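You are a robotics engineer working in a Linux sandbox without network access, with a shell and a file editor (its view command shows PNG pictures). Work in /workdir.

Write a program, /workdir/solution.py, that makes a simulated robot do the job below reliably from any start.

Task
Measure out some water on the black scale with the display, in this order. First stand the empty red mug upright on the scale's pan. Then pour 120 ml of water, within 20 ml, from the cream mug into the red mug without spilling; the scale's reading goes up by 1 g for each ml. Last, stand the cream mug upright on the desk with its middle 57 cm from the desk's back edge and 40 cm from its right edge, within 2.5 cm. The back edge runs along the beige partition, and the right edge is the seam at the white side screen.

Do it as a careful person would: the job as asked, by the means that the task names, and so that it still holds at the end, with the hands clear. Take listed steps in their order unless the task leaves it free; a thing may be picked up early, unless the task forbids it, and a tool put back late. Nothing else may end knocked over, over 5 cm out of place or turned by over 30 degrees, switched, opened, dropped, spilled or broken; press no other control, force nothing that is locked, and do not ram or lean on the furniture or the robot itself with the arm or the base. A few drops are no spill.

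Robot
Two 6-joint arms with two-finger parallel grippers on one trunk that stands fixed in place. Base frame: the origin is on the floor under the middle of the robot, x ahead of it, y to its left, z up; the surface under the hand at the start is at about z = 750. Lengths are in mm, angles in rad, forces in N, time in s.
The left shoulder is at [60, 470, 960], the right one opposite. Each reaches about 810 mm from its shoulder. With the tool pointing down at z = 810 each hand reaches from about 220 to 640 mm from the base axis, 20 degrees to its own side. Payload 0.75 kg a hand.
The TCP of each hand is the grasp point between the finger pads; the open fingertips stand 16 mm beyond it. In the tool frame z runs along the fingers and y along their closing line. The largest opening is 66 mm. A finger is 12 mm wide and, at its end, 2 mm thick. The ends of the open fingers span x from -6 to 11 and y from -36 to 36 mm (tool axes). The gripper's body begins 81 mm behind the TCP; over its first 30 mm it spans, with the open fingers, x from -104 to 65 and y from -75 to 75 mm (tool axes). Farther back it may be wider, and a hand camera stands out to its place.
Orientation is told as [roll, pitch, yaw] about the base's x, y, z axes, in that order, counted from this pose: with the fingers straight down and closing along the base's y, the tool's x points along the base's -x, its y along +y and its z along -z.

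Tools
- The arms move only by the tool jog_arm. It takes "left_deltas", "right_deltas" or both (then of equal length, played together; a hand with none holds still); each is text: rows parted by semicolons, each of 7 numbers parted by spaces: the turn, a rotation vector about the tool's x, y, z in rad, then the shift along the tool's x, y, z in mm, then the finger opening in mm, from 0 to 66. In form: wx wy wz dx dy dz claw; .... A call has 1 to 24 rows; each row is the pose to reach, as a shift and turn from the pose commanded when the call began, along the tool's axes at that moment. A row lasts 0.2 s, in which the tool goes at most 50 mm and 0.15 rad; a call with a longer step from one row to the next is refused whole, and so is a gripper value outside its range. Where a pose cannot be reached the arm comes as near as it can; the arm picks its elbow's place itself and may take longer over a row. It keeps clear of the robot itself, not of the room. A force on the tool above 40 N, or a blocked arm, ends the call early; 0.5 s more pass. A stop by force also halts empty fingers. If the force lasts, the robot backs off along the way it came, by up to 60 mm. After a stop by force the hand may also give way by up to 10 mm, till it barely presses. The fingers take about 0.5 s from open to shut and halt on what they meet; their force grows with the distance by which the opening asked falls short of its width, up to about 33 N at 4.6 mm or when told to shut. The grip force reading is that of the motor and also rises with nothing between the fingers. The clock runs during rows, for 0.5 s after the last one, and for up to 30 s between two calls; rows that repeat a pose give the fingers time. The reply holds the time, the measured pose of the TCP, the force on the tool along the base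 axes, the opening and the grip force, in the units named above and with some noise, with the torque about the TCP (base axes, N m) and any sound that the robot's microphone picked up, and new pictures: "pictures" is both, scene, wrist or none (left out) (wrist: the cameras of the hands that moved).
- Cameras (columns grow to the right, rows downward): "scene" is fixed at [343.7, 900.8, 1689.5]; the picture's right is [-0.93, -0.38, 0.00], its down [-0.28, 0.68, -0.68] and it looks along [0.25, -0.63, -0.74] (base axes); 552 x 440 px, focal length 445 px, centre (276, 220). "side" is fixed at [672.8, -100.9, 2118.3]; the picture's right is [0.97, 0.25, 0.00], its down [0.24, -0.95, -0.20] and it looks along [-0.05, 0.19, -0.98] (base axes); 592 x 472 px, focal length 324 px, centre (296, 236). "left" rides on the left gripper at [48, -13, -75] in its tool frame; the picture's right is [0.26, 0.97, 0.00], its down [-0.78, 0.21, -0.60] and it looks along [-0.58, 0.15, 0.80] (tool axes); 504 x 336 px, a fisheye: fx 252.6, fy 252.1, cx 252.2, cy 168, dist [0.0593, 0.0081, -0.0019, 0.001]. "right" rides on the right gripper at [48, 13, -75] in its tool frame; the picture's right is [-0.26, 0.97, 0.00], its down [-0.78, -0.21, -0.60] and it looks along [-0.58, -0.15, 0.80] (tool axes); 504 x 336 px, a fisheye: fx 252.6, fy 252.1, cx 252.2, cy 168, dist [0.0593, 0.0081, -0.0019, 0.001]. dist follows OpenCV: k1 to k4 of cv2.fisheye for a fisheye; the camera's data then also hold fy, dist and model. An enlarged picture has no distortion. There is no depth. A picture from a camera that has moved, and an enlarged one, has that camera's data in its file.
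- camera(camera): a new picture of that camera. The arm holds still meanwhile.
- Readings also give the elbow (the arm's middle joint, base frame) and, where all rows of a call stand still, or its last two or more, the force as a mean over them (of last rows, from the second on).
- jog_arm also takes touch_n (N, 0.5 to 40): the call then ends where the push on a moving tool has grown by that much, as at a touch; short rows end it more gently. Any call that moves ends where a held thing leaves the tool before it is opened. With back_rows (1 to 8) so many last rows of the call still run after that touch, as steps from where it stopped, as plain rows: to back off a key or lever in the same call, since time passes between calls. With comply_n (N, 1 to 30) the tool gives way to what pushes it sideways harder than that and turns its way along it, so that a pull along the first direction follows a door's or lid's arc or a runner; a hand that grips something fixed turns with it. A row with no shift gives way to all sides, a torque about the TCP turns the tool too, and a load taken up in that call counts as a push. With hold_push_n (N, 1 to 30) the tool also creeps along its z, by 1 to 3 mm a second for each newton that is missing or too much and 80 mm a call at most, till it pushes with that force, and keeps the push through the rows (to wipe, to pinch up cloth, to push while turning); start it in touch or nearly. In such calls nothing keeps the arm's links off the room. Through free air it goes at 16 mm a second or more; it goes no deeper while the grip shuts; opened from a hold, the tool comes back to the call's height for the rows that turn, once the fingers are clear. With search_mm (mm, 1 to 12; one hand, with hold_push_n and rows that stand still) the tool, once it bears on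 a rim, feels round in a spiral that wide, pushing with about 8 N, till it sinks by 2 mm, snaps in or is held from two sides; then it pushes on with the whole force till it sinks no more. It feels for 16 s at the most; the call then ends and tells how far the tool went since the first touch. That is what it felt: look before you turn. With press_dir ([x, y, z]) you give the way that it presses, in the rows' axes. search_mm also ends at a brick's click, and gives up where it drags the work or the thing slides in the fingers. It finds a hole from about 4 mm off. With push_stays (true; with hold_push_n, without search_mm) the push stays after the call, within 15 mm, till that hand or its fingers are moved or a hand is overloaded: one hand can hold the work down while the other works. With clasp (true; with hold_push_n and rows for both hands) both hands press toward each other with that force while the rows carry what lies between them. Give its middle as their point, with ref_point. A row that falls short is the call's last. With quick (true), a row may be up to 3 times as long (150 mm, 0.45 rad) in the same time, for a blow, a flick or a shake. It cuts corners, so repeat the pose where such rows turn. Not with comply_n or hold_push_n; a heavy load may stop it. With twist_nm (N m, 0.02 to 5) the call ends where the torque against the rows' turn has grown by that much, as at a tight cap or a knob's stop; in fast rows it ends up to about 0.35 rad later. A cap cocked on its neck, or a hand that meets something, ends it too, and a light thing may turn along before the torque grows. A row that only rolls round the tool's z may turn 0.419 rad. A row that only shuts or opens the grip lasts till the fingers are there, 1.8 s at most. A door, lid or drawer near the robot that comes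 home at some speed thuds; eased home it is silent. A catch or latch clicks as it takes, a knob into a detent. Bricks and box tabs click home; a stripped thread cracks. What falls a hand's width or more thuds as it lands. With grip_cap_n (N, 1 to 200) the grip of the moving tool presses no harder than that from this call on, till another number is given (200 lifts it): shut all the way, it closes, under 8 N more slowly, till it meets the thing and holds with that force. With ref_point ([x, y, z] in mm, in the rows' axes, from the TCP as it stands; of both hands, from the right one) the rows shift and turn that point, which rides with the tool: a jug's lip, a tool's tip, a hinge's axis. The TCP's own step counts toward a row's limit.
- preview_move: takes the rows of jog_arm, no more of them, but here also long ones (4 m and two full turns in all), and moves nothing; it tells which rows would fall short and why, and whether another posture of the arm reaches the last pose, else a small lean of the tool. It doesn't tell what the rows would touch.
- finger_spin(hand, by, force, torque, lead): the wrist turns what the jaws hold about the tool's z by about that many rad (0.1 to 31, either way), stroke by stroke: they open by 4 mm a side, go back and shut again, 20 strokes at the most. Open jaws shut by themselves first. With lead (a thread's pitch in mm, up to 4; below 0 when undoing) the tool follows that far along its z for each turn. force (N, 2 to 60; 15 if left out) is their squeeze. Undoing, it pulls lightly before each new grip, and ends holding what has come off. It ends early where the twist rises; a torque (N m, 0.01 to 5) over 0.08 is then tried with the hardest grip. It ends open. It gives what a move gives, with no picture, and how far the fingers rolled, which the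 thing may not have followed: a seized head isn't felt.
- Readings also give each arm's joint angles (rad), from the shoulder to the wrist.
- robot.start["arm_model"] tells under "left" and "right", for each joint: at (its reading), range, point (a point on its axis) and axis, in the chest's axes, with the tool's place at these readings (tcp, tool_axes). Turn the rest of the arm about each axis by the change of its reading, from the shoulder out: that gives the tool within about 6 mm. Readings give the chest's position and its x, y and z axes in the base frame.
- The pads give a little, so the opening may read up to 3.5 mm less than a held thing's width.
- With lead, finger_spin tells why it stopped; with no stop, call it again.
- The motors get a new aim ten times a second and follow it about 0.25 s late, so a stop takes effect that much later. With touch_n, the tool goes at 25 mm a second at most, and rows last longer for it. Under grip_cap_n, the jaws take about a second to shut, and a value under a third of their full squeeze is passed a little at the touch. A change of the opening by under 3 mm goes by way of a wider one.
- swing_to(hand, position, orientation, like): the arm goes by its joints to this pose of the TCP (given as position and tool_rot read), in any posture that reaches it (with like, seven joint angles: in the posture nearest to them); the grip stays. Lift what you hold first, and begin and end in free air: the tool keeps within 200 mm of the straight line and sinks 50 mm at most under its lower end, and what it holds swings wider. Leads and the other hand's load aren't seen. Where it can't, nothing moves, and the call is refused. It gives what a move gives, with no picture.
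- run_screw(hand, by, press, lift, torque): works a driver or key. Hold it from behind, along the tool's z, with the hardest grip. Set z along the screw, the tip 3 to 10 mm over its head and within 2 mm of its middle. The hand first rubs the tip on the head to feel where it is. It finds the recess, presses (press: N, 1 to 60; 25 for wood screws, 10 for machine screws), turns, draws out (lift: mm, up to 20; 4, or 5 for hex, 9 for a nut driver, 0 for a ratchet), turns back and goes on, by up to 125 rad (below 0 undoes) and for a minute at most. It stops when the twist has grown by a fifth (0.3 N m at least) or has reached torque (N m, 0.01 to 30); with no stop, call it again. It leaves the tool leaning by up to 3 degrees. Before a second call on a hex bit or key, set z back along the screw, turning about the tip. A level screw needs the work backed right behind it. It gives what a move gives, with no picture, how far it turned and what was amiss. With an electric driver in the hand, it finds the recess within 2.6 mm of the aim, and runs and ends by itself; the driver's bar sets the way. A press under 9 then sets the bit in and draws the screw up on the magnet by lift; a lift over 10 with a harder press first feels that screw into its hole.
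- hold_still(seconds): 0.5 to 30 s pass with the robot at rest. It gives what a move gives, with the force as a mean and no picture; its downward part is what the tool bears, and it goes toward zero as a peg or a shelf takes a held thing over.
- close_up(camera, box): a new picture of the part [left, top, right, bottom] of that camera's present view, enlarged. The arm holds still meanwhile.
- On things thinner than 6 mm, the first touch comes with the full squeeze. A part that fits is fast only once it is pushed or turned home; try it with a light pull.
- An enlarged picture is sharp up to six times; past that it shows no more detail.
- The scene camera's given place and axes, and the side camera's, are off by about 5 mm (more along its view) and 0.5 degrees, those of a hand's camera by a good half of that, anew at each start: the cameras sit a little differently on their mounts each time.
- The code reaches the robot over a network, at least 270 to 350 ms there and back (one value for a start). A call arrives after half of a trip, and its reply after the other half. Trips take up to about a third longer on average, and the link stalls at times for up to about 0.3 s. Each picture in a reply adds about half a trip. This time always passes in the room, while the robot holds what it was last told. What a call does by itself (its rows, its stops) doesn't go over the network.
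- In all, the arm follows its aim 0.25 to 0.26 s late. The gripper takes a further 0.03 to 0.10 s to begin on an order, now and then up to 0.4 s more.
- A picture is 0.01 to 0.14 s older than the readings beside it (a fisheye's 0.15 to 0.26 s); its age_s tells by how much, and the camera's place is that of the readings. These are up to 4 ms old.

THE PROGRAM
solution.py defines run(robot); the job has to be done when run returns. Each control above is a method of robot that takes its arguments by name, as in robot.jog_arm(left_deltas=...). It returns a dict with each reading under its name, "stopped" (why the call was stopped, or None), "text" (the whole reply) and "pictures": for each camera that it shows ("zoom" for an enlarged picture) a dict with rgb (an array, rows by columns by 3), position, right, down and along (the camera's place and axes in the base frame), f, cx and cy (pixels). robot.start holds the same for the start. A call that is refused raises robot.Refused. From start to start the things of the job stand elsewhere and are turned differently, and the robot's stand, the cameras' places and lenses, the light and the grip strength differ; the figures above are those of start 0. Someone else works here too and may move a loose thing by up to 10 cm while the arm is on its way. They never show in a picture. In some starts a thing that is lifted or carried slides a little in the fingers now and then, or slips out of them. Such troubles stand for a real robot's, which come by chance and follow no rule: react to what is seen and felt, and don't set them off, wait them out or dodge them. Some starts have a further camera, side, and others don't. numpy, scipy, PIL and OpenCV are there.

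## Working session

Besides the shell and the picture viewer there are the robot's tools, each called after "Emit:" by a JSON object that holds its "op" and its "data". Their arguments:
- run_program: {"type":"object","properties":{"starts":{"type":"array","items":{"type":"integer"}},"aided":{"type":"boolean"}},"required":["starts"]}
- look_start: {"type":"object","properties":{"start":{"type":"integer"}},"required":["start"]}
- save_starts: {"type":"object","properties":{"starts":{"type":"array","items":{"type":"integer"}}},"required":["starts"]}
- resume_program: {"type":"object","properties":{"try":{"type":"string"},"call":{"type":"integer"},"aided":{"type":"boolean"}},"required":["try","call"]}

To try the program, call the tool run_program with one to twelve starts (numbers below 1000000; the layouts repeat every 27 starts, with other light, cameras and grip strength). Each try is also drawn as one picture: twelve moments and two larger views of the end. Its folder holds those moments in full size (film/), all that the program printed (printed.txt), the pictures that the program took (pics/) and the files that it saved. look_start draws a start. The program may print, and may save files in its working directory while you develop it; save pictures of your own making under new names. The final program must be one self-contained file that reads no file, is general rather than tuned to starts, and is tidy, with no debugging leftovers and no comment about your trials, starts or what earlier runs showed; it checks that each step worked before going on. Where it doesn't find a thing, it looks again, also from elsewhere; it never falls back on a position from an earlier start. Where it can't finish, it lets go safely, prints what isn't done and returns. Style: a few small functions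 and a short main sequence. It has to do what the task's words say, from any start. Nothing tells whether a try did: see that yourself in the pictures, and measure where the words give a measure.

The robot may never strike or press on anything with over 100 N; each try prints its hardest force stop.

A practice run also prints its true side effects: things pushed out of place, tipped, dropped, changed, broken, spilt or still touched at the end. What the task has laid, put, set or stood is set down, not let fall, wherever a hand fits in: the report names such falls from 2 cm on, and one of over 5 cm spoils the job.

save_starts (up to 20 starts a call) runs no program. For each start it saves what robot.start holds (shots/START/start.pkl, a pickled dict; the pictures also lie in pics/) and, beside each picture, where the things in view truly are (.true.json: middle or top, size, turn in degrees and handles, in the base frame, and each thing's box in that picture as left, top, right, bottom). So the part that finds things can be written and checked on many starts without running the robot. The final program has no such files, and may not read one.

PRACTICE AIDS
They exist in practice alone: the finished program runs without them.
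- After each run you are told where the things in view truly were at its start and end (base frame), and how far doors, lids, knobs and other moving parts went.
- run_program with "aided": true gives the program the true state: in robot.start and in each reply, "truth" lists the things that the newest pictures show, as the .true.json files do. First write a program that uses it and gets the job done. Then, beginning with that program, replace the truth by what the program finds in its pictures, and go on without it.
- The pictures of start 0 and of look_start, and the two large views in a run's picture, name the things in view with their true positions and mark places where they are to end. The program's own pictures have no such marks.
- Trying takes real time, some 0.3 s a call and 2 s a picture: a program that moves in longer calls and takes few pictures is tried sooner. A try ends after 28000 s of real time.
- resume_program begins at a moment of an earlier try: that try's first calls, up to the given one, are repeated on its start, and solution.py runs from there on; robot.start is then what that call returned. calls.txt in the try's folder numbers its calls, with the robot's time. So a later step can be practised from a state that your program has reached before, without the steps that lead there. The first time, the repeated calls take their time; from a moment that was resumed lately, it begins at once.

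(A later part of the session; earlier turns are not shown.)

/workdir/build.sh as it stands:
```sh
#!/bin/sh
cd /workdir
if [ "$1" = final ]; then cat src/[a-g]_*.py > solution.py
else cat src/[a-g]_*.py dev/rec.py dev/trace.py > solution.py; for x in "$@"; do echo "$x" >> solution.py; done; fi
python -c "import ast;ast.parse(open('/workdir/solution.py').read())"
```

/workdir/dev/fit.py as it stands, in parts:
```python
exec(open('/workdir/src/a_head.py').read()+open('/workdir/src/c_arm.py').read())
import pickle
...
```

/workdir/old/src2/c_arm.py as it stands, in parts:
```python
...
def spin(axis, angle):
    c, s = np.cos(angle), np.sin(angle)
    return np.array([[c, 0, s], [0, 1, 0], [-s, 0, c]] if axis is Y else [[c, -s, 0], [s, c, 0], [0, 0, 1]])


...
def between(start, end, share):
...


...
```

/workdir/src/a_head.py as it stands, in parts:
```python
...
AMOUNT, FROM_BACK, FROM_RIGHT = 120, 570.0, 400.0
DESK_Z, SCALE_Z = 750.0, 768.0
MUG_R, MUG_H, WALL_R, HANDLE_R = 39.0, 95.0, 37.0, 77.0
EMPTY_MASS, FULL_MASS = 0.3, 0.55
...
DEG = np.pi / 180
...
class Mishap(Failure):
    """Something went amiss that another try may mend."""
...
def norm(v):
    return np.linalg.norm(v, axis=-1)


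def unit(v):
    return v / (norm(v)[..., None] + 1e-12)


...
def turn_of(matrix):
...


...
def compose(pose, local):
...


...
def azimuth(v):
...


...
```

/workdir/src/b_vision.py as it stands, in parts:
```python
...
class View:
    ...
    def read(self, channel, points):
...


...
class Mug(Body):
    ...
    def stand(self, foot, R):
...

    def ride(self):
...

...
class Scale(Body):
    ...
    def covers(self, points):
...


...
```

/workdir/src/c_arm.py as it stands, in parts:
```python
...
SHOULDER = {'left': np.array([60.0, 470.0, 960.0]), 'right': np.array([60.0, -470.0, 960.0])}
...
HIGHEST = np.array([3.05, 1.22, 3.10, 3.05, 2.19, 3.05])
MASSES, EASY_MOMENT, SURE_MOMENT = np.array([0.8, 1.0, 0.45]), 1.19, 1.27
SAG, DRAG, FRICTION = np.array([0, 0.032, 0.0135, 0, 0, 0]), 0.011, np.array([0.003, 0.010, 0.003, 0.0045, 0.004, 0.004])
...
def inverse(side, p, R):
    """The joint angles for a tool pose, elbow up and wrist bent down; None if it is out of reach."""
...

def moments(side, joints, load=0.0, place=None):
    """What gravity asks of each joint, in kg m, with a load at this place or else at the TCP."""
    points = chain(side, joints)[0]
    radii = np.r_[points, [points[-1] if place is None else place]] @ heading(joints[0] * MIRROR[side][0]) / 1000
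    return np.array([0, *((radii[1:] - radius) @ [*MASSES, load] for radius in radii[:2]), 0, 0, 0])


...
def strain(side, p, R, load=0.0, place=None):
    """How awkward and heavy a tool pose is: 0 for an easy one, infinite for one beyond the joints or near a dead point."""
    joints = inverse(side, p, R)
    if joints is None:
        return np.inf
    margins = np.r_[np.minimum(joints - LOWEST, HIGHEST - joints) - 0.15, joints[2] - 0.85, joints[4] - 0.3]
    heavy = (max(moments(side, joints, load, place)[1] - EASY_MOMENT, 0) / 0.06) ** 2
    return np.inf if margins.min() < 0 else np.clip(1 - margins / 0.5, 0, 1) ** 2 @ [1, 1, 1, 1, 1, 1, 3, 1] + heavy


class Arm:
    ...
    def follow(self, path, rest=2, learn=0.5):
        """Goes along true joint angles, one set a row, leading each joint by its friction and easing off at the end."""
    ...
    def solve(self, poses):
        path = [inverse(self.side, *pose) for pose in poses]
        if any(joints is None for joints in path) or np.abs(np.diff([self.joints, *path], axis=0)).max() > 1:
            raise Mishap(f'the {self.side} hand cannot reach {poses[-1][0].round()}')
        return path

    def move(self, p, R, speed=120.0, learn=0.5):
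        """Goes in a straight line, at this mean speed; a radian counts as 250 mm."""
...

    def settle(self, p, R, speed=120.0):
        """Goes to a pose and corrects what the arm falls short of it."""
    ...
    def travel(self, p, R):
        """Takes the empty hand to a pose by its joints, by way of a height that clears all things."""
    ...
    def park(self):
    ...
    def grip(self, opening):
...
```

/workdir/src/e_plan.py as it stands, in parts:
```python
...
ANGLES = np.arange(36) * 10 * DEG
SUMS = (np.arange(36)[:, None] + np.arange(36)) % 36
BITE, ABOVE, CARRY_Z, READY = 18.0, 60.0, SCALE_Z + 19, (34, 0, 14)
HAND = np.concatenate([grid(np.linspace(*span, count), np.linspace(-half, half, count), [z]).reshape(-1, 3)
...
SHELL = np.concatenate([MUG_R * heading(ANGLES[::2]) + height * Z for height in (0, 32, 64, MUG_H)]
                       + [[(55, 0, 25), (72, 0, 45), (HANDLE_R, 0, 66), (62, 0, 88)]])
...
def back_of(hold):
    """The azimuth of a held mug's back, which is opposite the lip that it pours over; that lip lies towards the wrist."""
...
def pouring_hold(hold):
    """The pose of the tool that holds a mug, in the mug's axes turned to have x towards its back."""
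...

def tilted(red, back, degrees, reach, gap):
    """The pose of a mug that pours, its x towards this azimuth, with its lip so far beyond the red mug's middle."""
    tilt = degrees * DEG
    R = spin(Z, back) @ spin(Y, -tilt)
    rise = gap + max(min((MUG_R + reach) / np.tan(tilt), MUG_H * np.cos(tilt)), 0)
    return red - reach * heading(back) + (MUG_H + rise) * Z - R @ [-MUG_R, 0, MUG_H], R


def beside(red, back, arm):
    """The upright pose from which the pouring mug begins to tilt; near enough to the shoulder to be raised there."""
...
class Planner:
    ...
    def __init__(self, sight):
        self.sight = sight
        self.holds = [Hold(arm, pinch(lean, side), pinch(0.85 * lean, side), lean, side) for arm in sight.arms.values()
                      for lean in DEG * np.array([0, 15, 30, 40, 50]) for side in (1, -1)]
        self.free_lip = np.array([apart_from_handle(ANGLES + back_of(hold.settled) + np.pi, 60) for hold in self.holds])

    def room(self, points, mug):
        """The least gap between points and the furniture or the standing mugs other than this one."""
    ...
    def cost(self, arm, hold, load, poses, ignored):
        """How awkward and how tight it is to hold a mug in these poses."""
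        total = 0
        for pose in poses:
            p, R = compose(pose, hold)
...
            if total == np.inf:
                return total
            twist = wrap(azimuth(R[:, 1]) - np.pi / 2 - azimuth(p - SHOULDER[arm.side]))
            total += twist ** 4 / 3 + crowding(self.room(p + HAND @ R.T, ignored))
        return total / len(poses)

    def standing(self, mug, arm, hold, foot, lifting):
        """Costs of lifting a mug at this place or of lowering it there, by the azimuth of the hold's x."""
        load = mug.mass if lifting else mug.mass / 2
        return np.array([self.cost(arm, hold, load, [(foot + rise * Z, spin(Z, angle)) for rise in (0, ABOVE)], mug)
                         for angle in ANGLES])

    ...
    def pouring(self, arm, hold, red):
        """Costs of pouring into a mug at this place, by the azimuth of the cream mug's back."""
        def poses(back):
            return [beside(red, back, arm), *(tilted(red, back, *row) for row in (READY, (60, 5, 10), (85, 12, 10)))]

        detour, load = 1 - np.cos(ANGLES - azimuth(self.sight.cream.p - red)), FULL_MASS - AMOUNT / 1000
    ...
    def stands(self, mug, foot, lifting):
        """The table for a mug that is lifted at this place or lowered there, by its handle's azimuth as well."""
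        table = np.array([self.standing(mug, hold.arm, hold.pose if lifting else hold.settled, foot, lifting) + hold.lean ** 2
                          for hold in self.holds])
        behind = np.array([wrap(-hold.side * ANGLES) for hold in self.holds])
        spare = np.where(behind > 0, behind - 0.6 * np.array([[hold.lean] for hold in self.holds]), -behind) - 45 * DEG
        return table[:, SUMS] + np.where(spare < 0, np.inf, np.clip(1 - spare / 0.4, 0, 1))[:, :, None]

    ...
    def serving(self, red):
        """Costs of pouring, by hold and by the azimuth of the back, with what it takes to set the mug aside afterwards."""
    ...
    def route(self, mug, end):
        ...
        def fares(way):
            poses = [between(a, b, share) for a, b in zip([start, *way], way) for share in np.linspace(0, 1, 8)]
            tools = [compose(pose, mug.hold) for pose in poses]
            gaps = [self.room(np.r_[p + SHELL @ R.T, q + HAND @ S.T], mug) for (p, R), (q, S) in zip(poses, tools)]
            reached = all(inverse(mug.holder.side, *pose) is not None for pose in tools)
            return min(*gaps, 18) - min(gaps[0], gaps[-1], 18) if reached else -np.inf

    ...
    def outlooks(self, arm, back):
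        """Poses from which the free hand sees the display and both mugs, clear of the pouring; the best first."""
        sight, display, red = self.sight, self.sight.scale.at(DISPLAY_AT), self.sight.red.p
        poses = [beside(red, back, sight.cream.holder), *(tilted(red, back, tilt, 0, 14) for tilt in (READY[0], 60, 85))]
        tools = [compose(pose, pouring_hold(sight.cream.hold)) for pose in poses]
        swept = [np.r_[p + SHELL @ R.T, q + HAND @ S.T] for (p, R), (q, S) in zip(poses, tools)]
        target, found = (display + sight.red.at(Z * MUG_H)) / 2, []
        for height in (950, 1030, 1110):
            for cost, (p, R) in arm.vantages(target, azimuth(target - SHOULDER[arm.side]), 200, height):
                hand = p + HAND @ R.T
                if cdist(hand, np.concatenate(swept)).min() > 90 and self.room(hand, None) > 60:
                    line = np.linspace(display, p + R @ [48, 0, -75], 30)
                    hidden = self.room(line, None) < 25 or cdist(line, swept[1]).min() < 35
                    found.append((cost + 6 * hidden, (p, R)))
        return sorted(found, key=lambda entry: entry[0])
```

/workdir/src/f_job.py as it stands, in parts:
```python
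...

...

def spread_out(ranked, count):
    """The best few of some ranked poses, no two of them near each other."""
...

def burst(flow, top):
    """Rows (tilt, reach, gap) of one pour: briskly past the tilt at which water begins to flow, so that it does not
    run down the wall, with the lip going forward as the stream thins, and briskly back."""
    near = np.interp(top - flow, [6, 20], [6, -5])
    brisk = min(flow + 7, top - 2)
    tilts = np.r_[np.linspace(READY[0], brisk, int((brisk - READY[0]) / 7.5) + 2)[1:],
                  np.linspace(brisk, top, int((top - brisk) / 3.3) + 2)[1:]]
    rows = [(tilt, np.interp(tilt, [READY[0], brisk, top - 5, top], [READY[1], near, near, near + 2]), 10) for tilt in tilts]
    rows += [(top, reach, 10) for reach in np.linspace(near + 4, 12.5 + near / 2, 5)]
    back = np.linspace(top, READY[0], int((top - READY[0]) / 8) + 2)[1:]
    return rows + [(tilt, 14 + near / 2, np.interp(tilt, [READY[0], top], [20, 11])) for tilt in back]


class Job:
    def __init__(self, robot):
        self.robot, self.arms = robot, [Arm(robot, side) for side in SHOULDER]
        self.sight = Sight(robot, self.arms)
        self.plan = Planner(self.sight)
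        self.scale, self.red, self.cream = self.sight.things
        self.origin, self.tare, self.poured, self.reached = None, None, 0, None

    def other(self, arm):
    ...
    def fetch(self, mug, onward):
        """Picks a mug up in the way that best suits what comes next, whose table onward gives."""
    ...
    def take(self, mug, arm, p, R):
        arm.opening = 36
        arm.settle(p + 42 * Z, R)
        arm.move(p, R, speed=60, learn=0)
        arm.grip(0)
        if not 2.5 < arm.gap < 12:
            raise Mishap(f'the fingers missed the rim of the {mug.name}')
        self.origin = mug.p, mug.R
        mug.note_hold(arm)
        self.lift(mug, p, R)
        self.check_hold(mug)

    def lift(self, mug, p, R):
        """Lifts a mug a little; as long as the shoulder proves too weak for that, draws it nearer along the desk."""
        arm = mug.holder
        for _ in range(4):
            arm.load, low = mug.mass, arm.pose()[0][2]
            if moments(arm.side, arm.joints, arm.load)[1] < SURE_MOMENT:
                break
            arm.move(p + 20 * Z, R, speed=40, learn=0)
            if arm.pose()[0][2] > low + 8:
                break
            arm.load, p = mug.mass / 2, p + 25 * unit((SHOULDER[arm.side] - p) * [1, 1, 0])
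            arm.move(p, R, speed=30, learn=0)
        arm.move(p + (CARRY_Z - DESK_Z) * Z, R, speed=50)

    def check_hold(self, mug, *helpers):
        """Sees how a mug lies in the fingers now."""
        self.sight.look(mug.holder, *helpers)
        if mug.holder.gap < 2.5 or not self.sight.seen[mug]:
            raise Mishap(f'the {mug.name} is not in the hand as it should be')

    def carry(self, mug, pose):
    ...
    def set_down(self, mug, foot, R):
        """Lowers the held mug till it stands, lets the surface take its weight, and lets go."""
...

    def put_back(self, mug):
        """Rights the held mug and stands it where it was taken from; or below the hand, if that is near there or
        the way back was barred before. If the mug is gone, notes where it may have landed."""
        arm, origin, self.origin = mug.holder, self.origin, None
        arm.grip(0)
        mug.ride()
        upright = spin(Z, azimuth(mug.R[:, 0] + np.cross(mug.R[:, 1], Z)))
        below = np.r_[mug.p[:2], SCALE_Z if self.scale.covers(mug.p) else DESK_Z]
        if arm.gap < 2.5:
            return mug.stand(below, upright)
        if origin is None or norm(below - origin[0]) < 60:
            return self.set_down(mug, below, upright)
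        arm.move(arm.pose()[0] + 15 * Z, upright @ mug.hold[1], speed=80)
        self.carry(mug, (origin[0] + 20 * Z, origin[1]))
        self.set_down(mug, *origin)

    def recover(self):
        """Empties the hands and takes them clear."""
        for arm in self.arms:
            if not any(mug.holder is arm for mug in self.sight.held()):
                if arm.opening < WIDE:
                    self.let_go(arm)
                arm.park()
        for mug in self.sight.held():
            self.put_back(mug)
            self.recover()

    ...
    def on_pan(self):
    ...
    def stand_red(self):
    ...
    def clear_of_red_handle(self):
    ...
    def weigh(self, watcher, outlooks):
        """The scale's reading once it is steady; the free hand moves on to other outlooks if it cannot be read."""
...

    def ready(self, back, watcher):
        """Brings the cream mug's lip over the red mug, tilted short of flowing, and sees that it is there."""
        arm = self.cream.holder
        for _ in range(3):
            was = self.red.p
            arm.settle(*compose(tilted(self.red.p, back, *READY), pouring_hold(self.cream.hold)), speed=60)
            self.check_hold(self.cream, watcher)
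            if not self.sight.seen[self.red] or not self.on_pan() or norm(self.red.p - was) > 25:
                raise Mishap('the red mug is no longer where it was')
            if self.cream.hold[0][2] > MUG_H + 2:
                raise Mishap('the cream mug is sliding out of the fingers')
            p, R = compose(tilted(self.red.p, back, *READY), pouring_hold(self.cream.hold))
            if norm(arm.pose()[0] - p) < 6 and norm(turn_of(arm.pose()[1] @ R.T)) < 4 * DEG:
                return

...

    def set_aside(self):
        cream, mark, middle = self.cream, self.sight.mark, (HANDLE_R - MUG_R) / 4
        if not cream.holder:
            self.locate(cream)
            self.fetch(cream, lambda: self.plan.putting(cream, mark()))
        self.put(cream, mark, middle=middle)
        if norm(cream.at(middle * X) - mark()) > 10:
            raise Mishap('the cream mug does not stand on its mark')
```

```bash
cd /workdir; python - <<'EOF'
def sub(p, *pairs):
    s=open(p).read()
    for a,b in pairs:
        assert s.count(a)==1,(p,a,s.count(a))
        s=s.replace(a,b)
    open(p,'w').write(s)
sub('src/c_arm.py',
("1.19, 1.27","1.19, 1.28"),
('''def moments(side''','''def joint_path(side, poses, stride):
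    """The joint angles for a row of tool poses; None if one is out of reach or a joint would jump between two."""
    path = [inverse(side, *pose) for pose in poses]
    if any(joints is None for joints in path) or np.abs(np.diff(path, axis=0)).max() > stride:
        return None
    return path


def moments(side'''),
("joints[4] - 0.3]","joints[4] - 0.25]"),
('''        path = [inverse(self.side, *pose) for pose in poses]
        if any(joints is None for joints in path) or np.abs(np.diff([self.joints, *path], axis=0)).max() > 1:
            raise Mishap(f'the {self.side} hand cannot reach {poses[-1][0].round()}')
        return path
''','''        path = joint_path(self.side, [self.pose(), *poses], 1.5)
        if path is None:
            raise Mishap(f'the {self.side} hand cannot reach {poses[-1][0].round()}')
        return path[1:]
'''))
sub('src/e_plan.py',
("BITE, ABOVE, CARRY_Z, READY = 18.0, 60.0, SCALE_Z + 19, (34, 0, 14)","BITE, ABOVE, CARRY_Z = 18.0, 60.0, SCALE_Z + 19"),
("def tilted(red, back, degrees, reach, gap):","def tilted(red, back, degrees, reach=0, gap=14):"),
("[0, 15, 30, 40, 50]","[0, 15, 30, 38, 45]"),
('''        total = 0
        for pose in poses:
            p, R = compose(pose, hold)
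            total += strain(arm.side, p, R, load, pose[0] + pose[1][:, 2] * MUG_H / 2)
''','''        tools = [compose(pose, hold) for pose in poses]
        total = np.inf if joint_path(arm.side, tools, 1.6) is None else 0
        for pose, (p, R) in zip(poses, tools):
            total += strain(arm.side, p, R, load, pose[0] + pose[1][:, 2] * MUG_H / 2)
'''),
("load = mug.mass if lifting else mug.mass / 2","load = mug.mass * (0.8 if lifting else 0.5)"),
('''            return [beside(red, back, arm), *(tilted(red, back, *row) for row in (READY, (60, 5, 10), (85, 12, 10)))]
''','''            tilts = [tilted(red, back, degrees) for degrees in (34, 50, 67, 85)]
            return [beside(red, back, arm), between(beside(red, back, arm), tilts[0], 0.5), *tilts]
'''),
('''        table = np.array([self.standing(mug, hold.arm, hold.pose if lifting else hold.settled, foot, lifting) + hold.lean ** 2
                          for hold in self.holds])
''','''        table = np.array([self.standing(mug, hold.arm, hold.pose if lifting else hold.settled, foot, lifting)
                          + 4 * hold.lean ** 4 for hold in self.holds])
'''),
('''            reached = all(inverse(mug.holder.side, *pose) is not None for pose in tools)
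''','''            reached = joint_path(mug.holder.side, tools, 2.0) is not None
'''),
("*(tilted(red, back, tilt, 0, 14) for tilt in (READY[0], 60, 85))]","*(tilted(red, back, degrees) for degrees in (40, 60, 85))]"))
s=open('src/f_job.py').read()
a=s.index("def burst"); b=s.index("class Job")
s=s[:a]+'''def short_of(flow):
    """A tilt, in degrees, that is safely short of this one, at which water flows."""
    return max(flow - 20, 34)


def burst(flow, top):
    """Rows (tilt, reach, gap) of one pour: briskly past the tilt at which water begins to flow, so that it does not
    run down the wall; then with the lip going forward as the stream thins; and back, briskly at first."""
    near, brisk = np.interp(top - flow, [6, 20], [6, -5]), min(flow + 7, top - 2)
    tilts = np.r_[np.linspace(short_of(flow), brisk, int((brisk - short_of(flow)) / 7.5) + 2)[1:],
                  np.linspace(brisk, top, int((top - brisk) / 3.3) + 2)[1:]]
    reaches = np.interp(tilts, [short_of(flow), brisk, max(top - 5, brisk), top], [0, near, near, near + 2])
    far = 12.5 + near / 2
    return ([(tilt, reach, 10) for tilt, reach in zip(tilts, reaches)]
            + [(top, reach, 10) for reach in np.linspace(near + 4, far, 5)] + [(top - 6, far + 1, 11)]
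            + list(np.linspace((top - 12, far + 1, 12), (short_of(top), 0, 14), 6)))


'''+s[b:]
a=s.index("    def lift"); b=s.index("    def check_hold")
s=s[:a]+'''    def lift(self, mug, p, R):
        """Lifts a mug a little; if it is too far out for the shoulder to raise, first draws it nearer along the desk."""
        arm = mug.holder
        too_far = min((moments(arm.side, arm.joints, mug.mass)[1] - SURE_MOMENT) * 450, 70)
        if too_far > 5:
            arm.load, p = mug.mass / 4, p + too_far * unit((SHOULDER[arm.side] - p) * [1, 1, 0])
            arm.move(p, R, speed=30, learn=0)
        arm.load = mug.mass
        arm.move(p + (CARRY_Z - DESK_Z) * Z, R, speed=50)

'''+s[b:]
a=s.index("    def put_back"); b=s.index("    def recover")
s=s[:a]+'''    def put_back(self, mug):
        """Stands the held mug where it was taken from; or below the hand, if that is near there or the way back was
        barred before. If the mug is gone, notes where it may have landed."""
        mug.holder.grip(0)
        mug.ride()
        foot = np.r_[mug.p[:2], SCALE_Z if self.scale.covers(mug.p) else DESK_Z]
        upright = spin(Z, azimuth(mug.R[:, 0] + np.cross(mug.R[:, 1], Z)))
        if mug.holder.gap < 2.5:
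            return mug.stand(foot, upright)
        if self.plan.room(foot + SHELL @ upright.T, mug) < 0 or not (self.barred or norm(foot - self.origin[0]) < 75):
            self.barred, (foot, upright) = True, self.origin
            self.carry(mug, (foot + 20 * Z, upright))
        self.set_down(mug, foot, upright)

'''+s[b:]
a=s.index("    def ready"); b=s.index("    def set_aside")
s=s[:a]+'''    def flow_tilt(self):
        """The tilt, in degrees, from which on water flows."""
        return self.reached or FIRST_FLOW + self.poured / ML_PER_DEGREE

    def ready(self, back, watcher):
        """Brings the cream mug's lip over the red mug, tilted short of flowing, and sees that it is there."""
        def pose():
            return compose(tilted(self.red.p, back, short_of(self.flow_tilt())), pouring_hold(self.cream.hold))

        arm = self.cream.holder
        for _ in range(3):
            was = self.red.p
            arm.settle(*pose(), speed=60)
            self.check_hold(self.cream, watcher)
            if not self.sight.seen[self.red] or not self.on_pan() or norm(self.red.p - was) > 25:
                raise Mishap('the red mug is no longer where it was')
            if self.cream.hold[0][2] > MUG_H + 3:
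                raise Mishap('the cream mug is sliding out of the fingers')
            (p, R), now = pose(), arm.pose()
            if norm(now[0] - p) < 6 and norm(turn_of(now[1] @ R.T)) < 4 * DEG:
                return

    def tip(self, back, watcher):
        """One pour, to a tilt that should about give what is missing; notes the tilt that it truly reached."""
        arm, hold, flow = self.cream.holder, pouring_hold(self.cream.hold), self.flow_tilt()
        top = flow + min((AMOUNT - self.poured) / ML_PER_DEGREE, 19)
        path = arm.solve([compose(tilted(self.red.p, back, *row), hold) for row in burst(flow, top)])
        self.reached = None
        arm.follow(path, learn=0)
        self.check_hold(self.cream, watcher)
        steepest = compose(tilted(self.red.p, back, top), hold)[1]
        self.reached = np.arccos((steepest @ self.cream.hold[1].T)[2, 2]) / DEG

    def measure_out(self, back, watcher):
        """Pours and weighs by turns till the amount is there; leaves the cream mug upright beside the red one."""
        arm, cream = self.cream.holder, self.cream
        outlooks = spread_out(self.plan.outlooks(watcher, back), 4)
        if outlooks:
            watcher.travel(*outlooks.pop(0))
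        self.check_hold(cream, watcher)
        grams = self.weigh(watcher, outlooks)
        self.tare = self.tare or grams
        self.poured = grams - self.tare
        arm.move(*compose(beside(self.red.p, back, arm), pouring_hold(cream.hold)), speed=80)
        try:
            while self.poured < AMOUNT - 12 and self.flow_tilt() < 95:
                self.ready(back, watcher)
                self.tip(back, watcher)
                self.poured = self.weigh(watcher, outlooks) - self.tare
                arm.load = cream.mass = FULL_MASS - self.poured / 1000
        finally:
            arm.move(*compose(beside(self.red.p, back, arm), pouring_hold(cream.hold)), speed=50)

    def pour(self):
        plan, red, cream = self.plan, self.red, self.cream
        self.stand_red()
        self.fetch(cream, lambda: (plan.serving(red.p) + self.clear_of_red_handle()).min(1)[:, None] + plan.free_lip)
        arm, watcher = cream.holder, self.other(cream.holder)
        costs = plan.pouring(arm, cream.hold, red.p) + self.clear_of_red_handle()
        if costs.min() == np.inf:
            raise Mishap('the red mug cannot be reached with this hold')
        back = ANGLES[np.argmin(costs)]
        p, R = beside(red.p, back, arm)
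        self.carry(cream, (np.r_[p[:2], CARRY_Z], R @ spin(Z, -back_of(cream.hold))))
        self.measure_out(back, watcher)
        watcher.park()

'''+s[b:]
s=s.replace("ML_PER_DEGREE, FIRST_TILT, FIRST_FLOW = 5.8, 66.0, 48.0","ML_PER_DEGREE, FIRST_FLOW = 5.8, 48.0")
s=s.replace("self.origin, self.tare, self.poured, self.reached = None, None, 0, None","self.origin, self.barred, self.tare, self.poured, self.reached = None, False, None, 0, None")
s=s.replace("        self.origin = mug.p, mug.R\n","        self.origin, self.barred = (mug.p, mug.R), False\n")
open('src/f_job.py','w').write(s)
EOF
cd dev; export OMP_NUM_THREADS=1; (python t5.py 0 1 2 9 16 12 19 > ../tmp/a.txt 2>&1 &  python t5.py 21 22 3 4 5 6 7 14 18 24 26 > ../tmp/b.txt 2>&1; wait); cat ../tmp/a.txt ../tmp/b.txt
```

```text
0 R 1.7+3.2 l lean45 s-1 γ-160 M0.96/e1.84 | put [651. 146.] 1.7 h20 M1.27/e1.05 | C 2.5+2.0 r lean30 s1 γ-90 M1.34/e1.27 | put [403.  -7.] 0.0 h-100 M1.24/e1.46 | RELAYED | C 1.7+8.5 l lean45 s-1 γ-90 M1.23/e1.55 | pour 4.8 g-90 M1.25/e1.41 M1.34/e1.14 M1.32/e1.34 out 1.3 | put [551.  14.] 1.4 h-60 M1.35/e1.09 4s
1 R 0.9+1.5 l lean38 s-1 γ140 M1.09/e1.54 | put [574.  86.] 0.8 h70 M1.21/e1.16 | C 0.8+1.7 r lean30 s-1 γ90 M1.27/e1.40 | put [375. -35.] 0.0 h-100 M1.21/e1.47 | RELAYED | C 1.6+5.6 l lean45 s-1 γ-90 M1.24/e1.54 | pour 1.5 g-110 M1.11/e1.71 M1.25/e1.30 M1.26/e1.41 out 1.0 | put [481. -56.] 1.7 h-70 M1.36/e1.06 4s
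2 R 1.5+2.8 l lean38 s-1 γ100 M1.02/e1.68 | put [593.  67.] 2.6 h110 M1.27/e0.96 | C 0.0+1.7 r lean15 s1 γ-80 M1.23/e1.40 | put [375. -35.] 0.0 h-120 M1.21/e1.43 | RELAYED | C 1.6+8.0 l lean45 s-1 γ-70 M1.24/e1.54 | pour 3.9 g-100 M1.23/e1.47 M1.32/e1.18 M1.30/e1.37 out 7.0 | put [481. -56.] 1.7 h-90 M1.36/e1.06 4s
9 R 1.0+2.0 l lean38 s1 γ-90 M1.08/e1.56 | put [581.  78.] 1.3 h160 M1.24/e1.09 | C 0.0+1.7 r lean15 s1 γ-80 M1.17/e1.53 | put [375. -35.] 0.0 h-120 M1.21/e1.43 | RELAYED | C 1.6+6.3 l lean45 s-1 γ-70 M1.24/e1.54 | pour 2.2 g-100 M1.18/e1.56 M1.28/e1.28 M1.27/e1.46 out 7.0 | put [481. -56.] 1.7 h-90 M1.36/e1.06 5s
16 R 1.5+2.7 l lean38 s1 γ70 M1.05/e1.59 | put [592.  68.] 2.5 h0 M1.27/e0.97 | C 0.0+1.7 r lean15 s1 γ-90 M1.16/e1.56 | put [375. -35.] 0.0 h-110 M1.21/e1.43 | RELAYED | C 1.6+7.8 l lean45 s-1 γ-80 M1.24/e1.54 | pour 3.7 g-100 M1.22/e1.48 M1.32/e1.19 M1.30/e1.37 out 1.0 | put [481. -56.] 1.7 h-80 M1.36/e1.06 4s
12 R 0.0+0.0 l lean0 s-1 γ130 M0.81/e1.92 | put [547. 320.] 0.0 h90 M1.05/e1.38 | C 4.4+0.1 l lean38 s-1 γ-70 M1.36/e1.28 | pour 0.2 g-90 M1.13/e1.61 M0.95/e1.87 M0.96/e1.98 out 1.1 | put [430. 150.] 0.1 h-20 M1.05/e1.67 1s
19 R 0.3+0.0 l lean0 s1 γ-140 M0.82/e1.91 | put [385. 320.] 0.2 h160 M0.79/e1.91 | C 7.2+0.1 l lean38 s-1 γ-70 M1.39/e1.18 | pour 0.5 g-100 M0.74/e2.22 M0.55/e2.43 M0.62/e2.51 out 1.0 | put [380. 150.] 0.1 h-30 M0.95/e1.89 1s
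21 R 0.0+0.0 l lean0 s-1 γ90 M0.88/e1.77 | put [389. 320.] 0.0 h150 M0.74/e2.00 | C 3.4+0.1 l lean38 s-1 γ-70 M1.33/e1.35 | pour 0.4 g-100 M0.75/e2.21 M0.56/e2.41 M0.62/e2.49 out 1.0 | put [380. 150.] 0.1 h-30 M0.95/e1.89 2s
22 R 0.0+0.0 l lean0 s-1 γ-140 M0.94/e1.65 | put [400. 320.] 0.0 h20 M0.77/e1.97 | C 3.7+0.1 l lean38 s-1 γ-70 M1.34/e1.32 | pour 0.5 g-90 M0.82/e2.09 M0.59/e2.41 M0.63/e2.55 out 1.0 | put [380. 150.] 0.1 h-30 M0.95/e1.89 2s
3 R 0.2+0.0 l lean0 s1 γ-140 M0.62/e2.25 | put [429. 370.] 0.2 h-180 M0.84/e1.82 | C 0.0+0.2 l lean0 s-1 γ-70 M1.03/e1.69 | pour 0.2 g-80 M1.05/e1.48 M0.79/e1.87 M0.76/e2.10 out 1.0 | put [330. 200.] 0.0 h-70 M0.85/e1.93 2s
4 R 0.2+0.0 l lean15 s1 γ-140 M0.83/e1.96 | put [537. 320.] 0.1 h-180 M1.05/e1.42 | C 1.7+0.3 l lean30 s-1 γ-70 M1.32/e1.30 | pour 0.2 g-80 M1.19/e1.41 M0.95/e1.83 M0.93/e2.04 out 1.3 | put [430. 150.] 0.1 h-30 M1.05/e1.68 1s
5 R 0.0+0.0 l lean0 s-1 γ90 M0.83/e1.88 | put [398. 390.] 0.0 h160 M0.71/e2.07 | C 0.0+0.0 l lean0 s-1 γ-80 M1.18/e1.39 | pour 0.0 g-90 M0.90/e1.75 M0.70/e1.97 M0.72/e2.10 out 1.3 | put [330. 150.] 0.0 h-60 M0.94/e1.76 2s
6 R 0.0+0.0 l lean0 s-1 γ120 M1.02/e1.47 | put [415. 320.] 0.0 h120 M0.80/e1.91 | C 2.1+0.0 l lean30 s-1 γ-70 M1.33/e1.29 | pour 0.2 g-90 M0.89/e1.94 M0.65/e2.26 M0.67/e2.43 out 1.0 | put [380. 150.] 0.1 h-30 M0.97/e1.82 2s
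7 R 0.1+0.0 l lean0 s1 γ-140 M0.89/e1.77 | put [367. 320.] 0.1 h170 M0.74/e1.99 | C 1.0+0.1 l lean30 s-1 γ-80 M1.26/e1.43 | pour 0.3 g-90 M0.80/e2.07 M0.54/e2.41 M0.56/e2.60 out 1.0 | put [330. 150.] 0.1 h-20 M0.90/e1.93 2s
14 R 0.0+0.0 l lean0 s-1 γ80 M0.76/e2.01 | put [322. 370.] 0.0 h160 M0.55/e2.32 | C 0.2+0.1 l lean15 s-1 γ-70 M1.21/e1.45 | pour 0.2 g-80 M0.74/e2.04 M0.44/e2.42 M0.42/e2.67 out 1.7 | put [330. 200.] 0.0 h-40 M0.83/e2.02 2s
18 R 0.0+0.0 l lean0 s1 γ-120 M0.68/e2.16 | put [350. 370.] 0.0 h170 M0.65/e2.16 | C 1.1+0.0 l lean30 s-1 γ-80 M1.28/e1.40 | pour 0.3 g-90 M0.67/e2.24 M0.44/e2.51 M0.49/e2.64 out 1.0 | put [330. 200.] 0.2 h-20 M0.80/e2.11 2s
24 R 0.0+0.0 l lean0 s1 γ-120 M0.81/e1.93 | put [436. 320.] 0.0 h170 M0.87/e1.76 | C 0.1+0.0 l lean15 s-1 γ-70 M1.19/e1.48 | pour 0.1 g-90 M1.01/e1.64 M0.77/e1.99 M0.76/e2.18 out 1.0 | put [330. 150.] 0.0 h-50 M0.91/e1.89 2s
26 R 0.0+0.0 l lean0 s1 γ80 M0.79/e1.95 | put [398. 383.] 0.0 h10 M0.70/e2.08 | C 1.5+0.0 l lean30 s-1 γ-70 M1.31/e1.35 | pour 0.2 g-90 M0.75/e2.14 M0.56/e2.36 M0.60/e2.46 out 1.1 | put [330. 150.] 0.1 h-30 M0.90/e1.93 2s
```

```bash
cd /workdir; sed -i 's/+ 4 \* hold.lean \*\* 4 for hold/+ 6 * lifting * hold.lean ** 4 for hold/' src/e_plan.py; sed -i 's/@ \[1, 1, 1, 1, 1, 1, 3, 1\] + heavy/@ [1, 1, 1, 1, 1, 1, 5, 1] + heavy/' src/c_arm.py; cd dev; export OMP_NUM_THREADS=1; (python t5.py 0 1 2 9  > ../tmp/a.txt 2>&1 &  python t5.py 16 12 19 21 22 > ../tmp/b.txt 2>&1; wait); cat ../tmp/a.txt ../tmp/b.txt; cd ..; ./build.sh
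```

```text
0 R 2.4+2.6 l lean45 s-1 γ-160 M0.96/e1.84 | put [651. 146.] 2.6 h20 M1.27/e1.05 | C 2.5+2.5 r lean38 s1 γ-90 M1.31/e1.41 | put [403.  -7.] 0.1 h-90 M1.22/e1.54 | RELAYED | C 2.4+7.7 l lean45 s-1 γ-100 M1.23/e1.55 | pour 4.9 g-90 M1.25/e1.41 M1.34/e1.14 M1.32/e1.34 out 1.3 | put [551.  14.] 2.1 h-50 M1.35/e1.09 4s
1 R 2.0+0.4 l lean38 s-1 γ140 M1.09/e1.54 | put [574.  86.] 1.1 h70 M1.21/e1.16 | C 0.6+2.4 r lean30 s-1 γ90 M1.27/e1.40 | put [375. -35.] 0.0 h-100 M1.21/e1.47 | RELAYED | C 2.4+4.8 l lean45 s-1 γ-90 M1.24/e1.54 | pour 1.5 g-110 M1.11/e1.71 M1.25/e1.30 M1.26/e1.41 out 1.0 | put [481. -56.] 2.5 h-70 M1.36/e1.06 4s
2 R 2.4+1.9 l lean45 s-1 γ100 M1.01/e1.74 | put [593.  67.] 1.9 h110 M1.25/e1.09 | C 0.1+2.4 r lean15 s1 γ-80 M1.23/e1.40 | put [375. -35.] 0.0 h-120 M1.21/e1.43 | RELAYED | C 2.4+7.3 l lean45 s-1 γ-70 M1.24/e1.54 | pour 3.9 g-100 M1.23/e1.47 M1.32/e1.18 M1.30/e1.37 out 7.0 | put [481. -56.] 2.5 h-90 M1.36/e1.06 4s
9 R 2.5+0.8 l lean38 s1 γ-90 M1.08/e1.56 | put [581.  78.] 2.0 h160 M1.24/e1.09 | C 0.0+2.4 r lean15 s1 γ-80 M1.17/e1.53 | put [375. -35.] 0.0 h-120 M1.21/e1.43 | RELAYED | C 2.4+5.5 l lean45 s-1 γ-70 M1.24/e1.54 | pour 2.2 g-100 M1.18/e1.56 M1.28/e1.28 M1.27/e1.46 out 7.0 | put [481. -56.] 2.5 h-90 M1.36/e1.06 4s
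16 R 2.5+1.8 l lean45 s1 γ70 M1.04/e1.66 | put [592.  68.] 1.8 h0 M1.25/e1.11 | C 0.0+2.4 r lean15 s1 γ-90 M1.16/e1.56 | put [375. -35.] 0.0 h-110 M1.21/e1.43 | RELAYED | C 2.4+7.1 l lean45 s-1 γ-80 M1.24/e1.54 | pour 3.7 g-100 M1.22/e1.48 M1.32/e1.19 M1.30/e1.37 out 1.0 | put [481. -56.] 2.5 h-80 M1.36/e1.06 4s
12 R 0.0+0.0 l lean0 s-1 γ130 M0.81/e1.92 | put [547. 320.] 0.0 h90 M1.05/e1.38 | C 4.1+0.1 l lean38 s-1 γ-70 M1.36/e1.28 | pour 0.2 g-90 M1.13/e1.61 M0.95/e1.87 M0.96/e1.98 out 1.2 | put [430. 150.] 0.1 h-20 M1.05/e1.67 1s
19 R 0.3+0.0 l lean0 s1 γ-140 M0.82/e1.91 | put [385. 320.] 0.2 h160 M0.79/e1.91 | C 7.0+0.1 l lean45 s-1 γ-70 M1.37/e1.29 | pour 1.0 g-110 M0.66/e2.38 M0.55/e2.45 M0.64/e2.45 out 1.3 | put [380. 150.] 0.2 h-30 M0.94/e1.94 1s
21 R 0.0+0.0 l lean0 s-1 γ90 M0.88/e1.77 | put [389. 320.] 0.0 h150 M0.74/e2.00 | C 3.1+0.1 l lean38 s-1 γ-70 M1.33/e1.35 | pour 0.4 g-100 M0.75/e2.21 M0.56/e2.41 M0.62/e2.49 out 1.0 | put [380. 150.] 0.1 h-30 M0.95/e1.89 1s
22 R 0.0+0.0 l lean0 s-1 γ-140 M0.94/e1.65 | put [400. 320.] 0.0 h20 M0.77/e1.97 | C 3.3+0.1 l lean38 s-1 γ-70 M1.34/e1.32 | pour 0.5 g-90 M0.82/e2.09 M0.59/e2.41 M0.63/e2.55 out 1.0 | put [380. 150.] 0.1 h-30 M0.95/e1.89 1s
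```

Emit:
{"op": "run_program", "data": {"starts": [0,27,19,12,9,21], "aided": true}}

```text
start 0: the program ran to its end; ended at 381 s after 202 calls; force stops 0; side effects: none; picture: runs/025_start0/film.png
truly, at the start (base frame, mm): mug middle [470.0, 107.0, 797.0], turned -16.0 degrees; post scale pan top [672.0, 134.0, 768.0], turned -135.0 degrees; mug middle [545.0, -117.0, 797.0], turned -135.0 degrees; spare desk top [827.0, 35.0, 750.0], turned -135.0 degrees; usb stick middle [368.0, -42.0, 754.0], turned -95.0 degrees; eraser middle [426.0, -129.0, 756.0], turned -135.0 degrees
truly, at the end (base frame, mm): mug middle [679.0, 157.0, 815.0], turned 30.0 degrees; post scale pan top [672.0, 134.0, 768.0], turned -135.0 degrees; mug middle [559.0, 9.0, 797.0], turned -72.0 degrees; spare desk top [827.0, 35.0, 750.0], turned -135.0 degrees; front right aerial middle [229.0, -719.0, 820.0], turned to -16.2 degrees (shut 0.0, open -75.0); router power plug middle [368.0, -618.0, 777.0], turned -144.0 degrees; sticky note middle [358.0, -689.0, 814.0], turned -133.0 degrees; network plug middle [286.0, -669.0, 779.0], turned -144.0 degrees; front left aerial middle [450.0, -585.0, 799.0], turned to 63.7 degrees (shut 0.0, open 75.0); pairing button middle [286.0, -742.0, 814.0], slid to -0.0 (shut 0.0, open 2.0); left aerial middle [452.0, -684.0, 835.0], turned to -11.8 degrees (shut 0.0, open -75.0); rear left aerial middle [485.0, -706.0, 824.0], turned to -0.4 degrees (shut 0.0, open 75.0); wireless router middle [374.0, -747.0, 782.0], turned -144.0 degrees; right aerial middle [262.0, -811.0, 824.0], turned to -5.1 degrees (shut 0.0, open -75.0)
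truly, parts that move: front right aerial turns from 0 (shut) to -75 (open) degrees: -16.2 at the start, -16.2 to -16.2 on the way, -16.2 at the end; front left aerial turns from 0 (shut) to 75 (open) degrees: 63.7 at the start, 63.7 to 63.7 on the way, 63.7 at the end; left aerial turns from 0 (shut) to -75 (open) degrees: -11.8 at the start, -11.8 to -11.8 on the way, -11.8 at the end; rear left aerial turns from 0 (shut) to 75 (open) degrees: -0.4 at the start, -0.4 to -0.4 on the way, -0.4 at the end; right aerial turns from 0 (shut) to -75 (open) degrees: -5.1 at the start, -5.1 to -5.1 on the way, -5.1 at the end; post scale tare button slides from 0 (shut) to 2 (open) mm: -0 at the start, -0 to -0 on the way, -0 at the end; pairing button slides from 0 (shut) to 2 (open) mm: -0 at the start, -0 to -0 on the way, -0 at the end
The scale shows 112 ml in the red mug.

start 27: the program ran to its end; ended at 440 s after 245 calls; force stops 2, the hardest at 40 N; side effects: mug tipped; spilled 75 ml or g; something was spilt; picture: runs/025_start27/film.png
truly, at the start (base frame, mm): mug middle [470.0, 107.0, 797.0], turned -16.0 degrees; post scale pan top [672.0, 134.0, 768.0], turned -135.0 degrees; mug middle [545.0, -117.0, 797.0], turned -135.0 degrees; spare desk top [827.0, 35.0, 750.0], turned -135.0 degrees; post scale tare button middle [559.0, 169.0, 769.0], slid to -0.0 (shut 0.0, open 2.0); usb stick middle [368.0, -42.0, 754.0], turned -95.0 degrees; eraser middle [426.0, -129.0, 756.0], turned -135.0 degrees; post scale middle [659.0, 147.0, 759.0], turned -135.0 degrees
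truly, at the end (base frame, mm): mug middle [675.0, 155.0, 815.0], turned 38.0 degrees; post scale pan top [672.0, 134.0, 768.0], turned -135.0 degrees; mug middle [610.0, -30.0, 781.0], turned -43.0 degrees; spare desk top [827.0, 35.0, 750.0], turned -135.0 degrees; front right aerial middle [229.0, -719.0, 820.0], turned to -16.2 degrees (shut 0.0, open -75.0); router power plug middle [368.0, -618.0, 777.0], turned -144.0 degrees; sticky note middle [358.0, -689.0, 814.0], turned -133.0 degrees; network plug middle [286.0, -669.0, 779.0], turned -144.0 degrees; front left aerial middle [450.0, -585.0, 799.0], turned to 63.7 degrees (shut 0.0, open 75.0); pairing button middle [286.0, -742.0, 814.0], slid to -0.0 (shut 0.0, open 2.0); left aerial middle [452.0, -684.0, 835.0], turned to -11.8 degrees (shut 0.0, open -75.0); rear left aerial middle [485.0, -706.0, 824.0], turned to -0.4 degrees (shut 0.0, open 75.0); wireless router middle [374.0, -747.0, 782.0], turned -144.0 degrees; right aerial middle [262.0, -811.0, 824.0], turned to -5.1 degrees (shut 0.0, open -75.0)
truly, parts that move: post scale tare button slides from 0 (shut) to 2 (open) mm: -0 at the start, -0 to -0 on the way, -0 at the end; front right aerial turns from 0 (shut) to -75 (open) degrees: -16.2 at the start, -16.2 to -16.2 on the way, -16.2 at the end; front left aerial turns from 0 (shut) to 75 (open) degrees: 63.7 at the start, 63.7 to 63.7 on the way, 63.7 at the end; left aerial turns from 0 (shut) to -75 (open) degrees: -11.8 at the start, -11.8 to -11.8 on the way, -11.8 at the end; rear left aerial turns from 0 (shut) to 75 (open) degrees: -0.4 at the start, -0.4 to -0.4 on the way, -0.4 at the end; right aerial turns from 0 (shut) to -75 (open) degrees: -5.1 at the start, -5.1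 to -5.1 on the way, -5.1 at the end; pairing button slides from 0 (shut) to 2 (open) mm: -0 at the start, -0 to -0 on the way, -0 at the end
Trying again, since the left hand cannot set the red mug down at [658. 150. 767.].
   STOP/SOUND 224 stopped in row 5 (left hand): the force on the tool passed its limit at 40 N (the readings are from after the stop); the commanded pose is now the measured one None
Trying again, since the left arm was stopped: stopped in row 5 (left hand): the force on the tool passed its limit at 40 N (the readings are from after the stop); the commanded pose is now the measured one.
   STOP/SOUND 229 stopped in row 3 (left hand): the force on the tool passed its limit at 40 N (the readings are from after the stop); the commanded pose is now the measured one None
Trying again, since the left arm was stopped: stopped in row 3 (left hand): the force on the tool passed its limit at 40 N (the readings are from after the stop); the commanded pose is now the measured one.
Not done, since there is no way to take the cream mug: pouring the water; standing the cream mug on its mark.
The scale shows 127 ml in the red mug.

start 19: the program ran to its end; ended at 299 s after 165 calls; force stops 0; side effects: none; picture: runs/025_start19/film.png
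truly, at the start (base frame, mm): mug middle [269.0, 107.0, 797.0], turned -139.0 degrees; post scale pan top [385.0, 320.0, 768.0], turned -90.0 degrees; mug middle [523.0, -13.0, 797.0], turned -90.0 degrees; spare desk top [560.0, 360.0, 750.0], turned -90.0 degrees; usb stick middle [290.0, -20.0, 754.0], turned -50.0 degrees; eraser middle [397.0, -40.0, 756.0], turned -90.0 degrees; post scale tare button middle [281.0, 265.0, 769.0], slid to -0.0 (shut 0.0, open 2.0); post scale middle [367.0, 320.0, 759.0], turned -90.0 degrees
truly, at the end (base frame, mm): mug middle [406.0, 318.0, 815.0], turned -12.0 degrees; post scale pan top [385.0, 320.0, 768.0], turned -90.0 degrees; mug middle [390.0, 145.0, 797.0], turned -31.0 degrees; spare desk top [560.0, 360.0, 750.0], turned -90.0 degrees; post scale middle [367.0, 320.0, 759.0], turned -90.0 degrees; post scale tare button middle [281.0, 265.0, 769.0], slid to -0.0 (shut 0.0, open 2.0); microfibre cloth middle [351.0, 679.0, 753.0], its own corners [[174.0, 833.0, 743.0], [198.0, 511.0, 754.0], [520.0, 531.0, 753.0], [494.0, 853.0, 755.0]], 100% lying open; lid middle [550.0, 760.0, 960.0], turned -90.0 degrees
truly, parts that move: post scale tare button slides from 0 (shut) to 2 (open) mm: -0 at the start, -0 to -0 on the way, -0 at the end; front left aerial turns from 0 (shut) to 75 (open) degrees: 63.7 at the start, 63.7 to 63.7 on the way, 63.7 at the end
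The scale shows 111 ml in the red mug.

start 12: the program ran to its end; ended at 314 s after 185 calls; force stops 0; side effects: none; picture: runs/025_start12/film.png
truly, at the start (base frame, mm): mug middle [310.0, 188.0, 797.0], turned 78.0 degrees; post scale pan top [547.0, 320.0, 768.0], turned -90.0 degrees; mug middle [484.0, -30.0, 797.0], turned -90.0 degrees; spare desk top [610.0, 360.0, 750.0], turned -90.0 degrees; usb stick middle [340.0, -20.0, 754.0], turned -50.0 degrees; eraser middle [559.0, -40.0, 756.0], turned -90.0 degrees; post scale tare button middle [443.0, 265.0, 769.0], slid to -0.0 (shut 0.0, open 2.0)
truly, at the end (base frame, mm): mug middle [553.0, 336.0, 815.0], turned 78.0 degrees; post scale pan top [547.0, 320.0, 768.0], turned -90.0 degrees; mug middle [439.0, 145.0, 797.0], turned -35.0 degrees; spare desk top [610.0, 360.0, 750.0], turned -90.0 degrees; microfibre cloth middle [401.0, 679.0, 753.0], its own corners [[224.0, 833.0, 743.0], [248.0, 511.0, 754.0], [570.0, 531.0, 753.0], [544.0, 853.0, 755.0]], 100% lying open; post scale tare button middle [443.0, 265.0, 769.0], slid to -0.0 (shut 0.0, open 2.0)
truly, parts that move: post scale tare button slides from 0 (shut) to 2 (open) mm: -0 at the start, -0 to -0 on the way, -0 at the end
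The scale shows 125 ml in the red mug.

start 9: the program ran to its end; ended at 358 s after 196 calls; force stops 0; side effects: none; picture: runs/025_start9/film.png
truly, at the start (base frame, mm): mug middle [377.0, -2.0, 797.0], turned 163.0 degrees; post scale pan top [600.0, 64.0, 768.0], turned -135.0 degrees; mug middle [431.0, -127.0, 797.0], turned -135.0 degrees; spare desk top [757.0, -35.0, 750.0], turned -135.0 degrees; eraser middle [354.0, -199.0, 756.0], turned -135.0 degrees; usb stick middle [297.0, -113.0, 754.0], turned -95.0 degrees; post scale tare button middle [488.0, 99.0, 769.0], slid to -0.0 (shut 0.0, open 2.0); post scale middle [588.0, 77.0, 759.0], turned -135.0 degrees
truly, at the end (base frame, mm): mug middle [567.0, 83.0, 815.0], turned 164.0 degrees; post scale pan top [600.0, 64.0, 768.0], turned -135.0 degrees; mug middle [486.0, -62.0, 797.0], turned -95.0 degrees; spare desk top [757.0, -35.0, 750.0], turned -135.0 degrees; front left aerial middle [379.0, -656.0, 799.0], turned to 63.7 degrees (shut 0.0, open 75.0); router power plug middle [298.0, -689.0, 777.0], turned -144.0 degrees; sticky note middle [287.0, -760.0, 814.0], turned -133.0 degrees; left aerial middle [382.0, -755.0, 835.0], turned to -11.8 degrees (shut 0.0, open -75.0); network plug middle [216.0, -740.0, 779.0], turned -144.0 degrees; wi-fi button middle [238.0, -796.0, 814.0], slid to -0.0 (shut 0.0, open 2.0); front right aerial middle [158.0, -789.0, 820.0], turned to -16.2 degrees (shut 0.0, open -75.0); rear left aerial middle [414.0, -777.0, 824.0], turned to -0.4 degrees (shut 0.0, open 75.0); pairing button middle [216.0, -813.0, 814.0], slid to -0.0 (shut 0.0, open 2.0); eraser middle [354.0, -199.0, 756.0], turned -135.0 degrees
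truly, parts that move: post scale tare button slides from 0 (shut) to 2 (open) mm: -0 at the start, -0 to -0 on the way, -0 at the end; front left aerial turns from 0 (shut) to 75 (open) degrees: 63.7 at the start, 63.7 to 63.7 on the way, 63.7 at the end; router power button slides from 0 (shut) to 2 (open) mm: -0 at the start, -0 to -0 on the way, -0 at the end; left aerial turns from 0 (shut) to -75 (open) degrees: -11.8 at the start, -11.8 to -11.8 on the way, -11.8 at the end; wi-fi button slides from 0 (shut) to 2 (open) mm: -0 at the start, -0 to -0 on the way, -0 at the end; front right aerial turns from 0 (shut) to -75 (open) degrees: -16.2 at the start, -16.2 to -16.2 on the way, -16.2 at the end; rear left aerial turns from 0 (shut) to 75 (open) degrees: -0.4 at the start, -0.4 to -0.4 on the way, -0.4 at the end; pairing button slides from 0 (shut) to 2 (open) mm: -0 at the start, -0 to -0 on the way, -0 at the end
The scale shows 110 ml in the red mug.

start 21: the program ran to its end; ended at 262 s after 147 calls; force stops 0; side effects: none; picture: runs/025_start21/film.png
truly, at the start (base frame, mm): mug middle [297.0, 143.0, 797.0], turned 115.0 degrees; post scale pan top [389.0, 320.0, 768.0], turned -90.0 degrees; mug middle [503.0, 4.0, 797.0], turned -90.0 degrees; spare desk top [560.0, 360.0, 750.0], turned -90.0 degrees; usb stick middle [290.0, -20.0, 754.0], turned -50.0 degrees; eraser middle [401.0, -40.0, 756.0], turned -90.0 degrees; post scale tare button middle [285.0, 265.0, 769.0], slid to -0.0 (shut 0.0, open 2.0); post scale middle [371.0, 320.0, 759.0], turned -90.0 degrees
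truly, at the end (base frame, mm): mug middle [376.0, 330.0, 815.0], turned 144.0 degrees; post scale pan top [389.0, 320.0, 768.0], turned -90.0 degrees; mug middle [389.0, 146.0, 797.0], turned -32.0 degrees; spare desk top [560.0, 360.0, 750.0], turned -90.0 degrees; post scale tare button middle [285.0, 265.0, 769.0], slid to -0.0 (shut 0.0, open 2.0); post scale middle [371.0, 320.0, 759.0], turned -90.0 degrees; microfibre cloth middle [351.0, 679.0, 753.0], its own corners [[174.0, 833.0, 743.0], [198.0, 511.0, 754.0], [520.0, 531.0, 753.0], [494.0, 853.0, 755.0]], 100% lying open; lid middle [550.0, 760.0, 960.0], turned -90.0 degrees
truly, parts that move: post scale tare button slides from 0 (shut) to 2 (open) mm: -0 at the start, -0 to -0 on the way, -0 at the end; front left aerial turns from 0 (shut) to 75 (open) degrees: 63.7 at the start, 63.7 to 63.7 on the way, 63.7 at the end
The scale shows 108 ml in the red mug.
```

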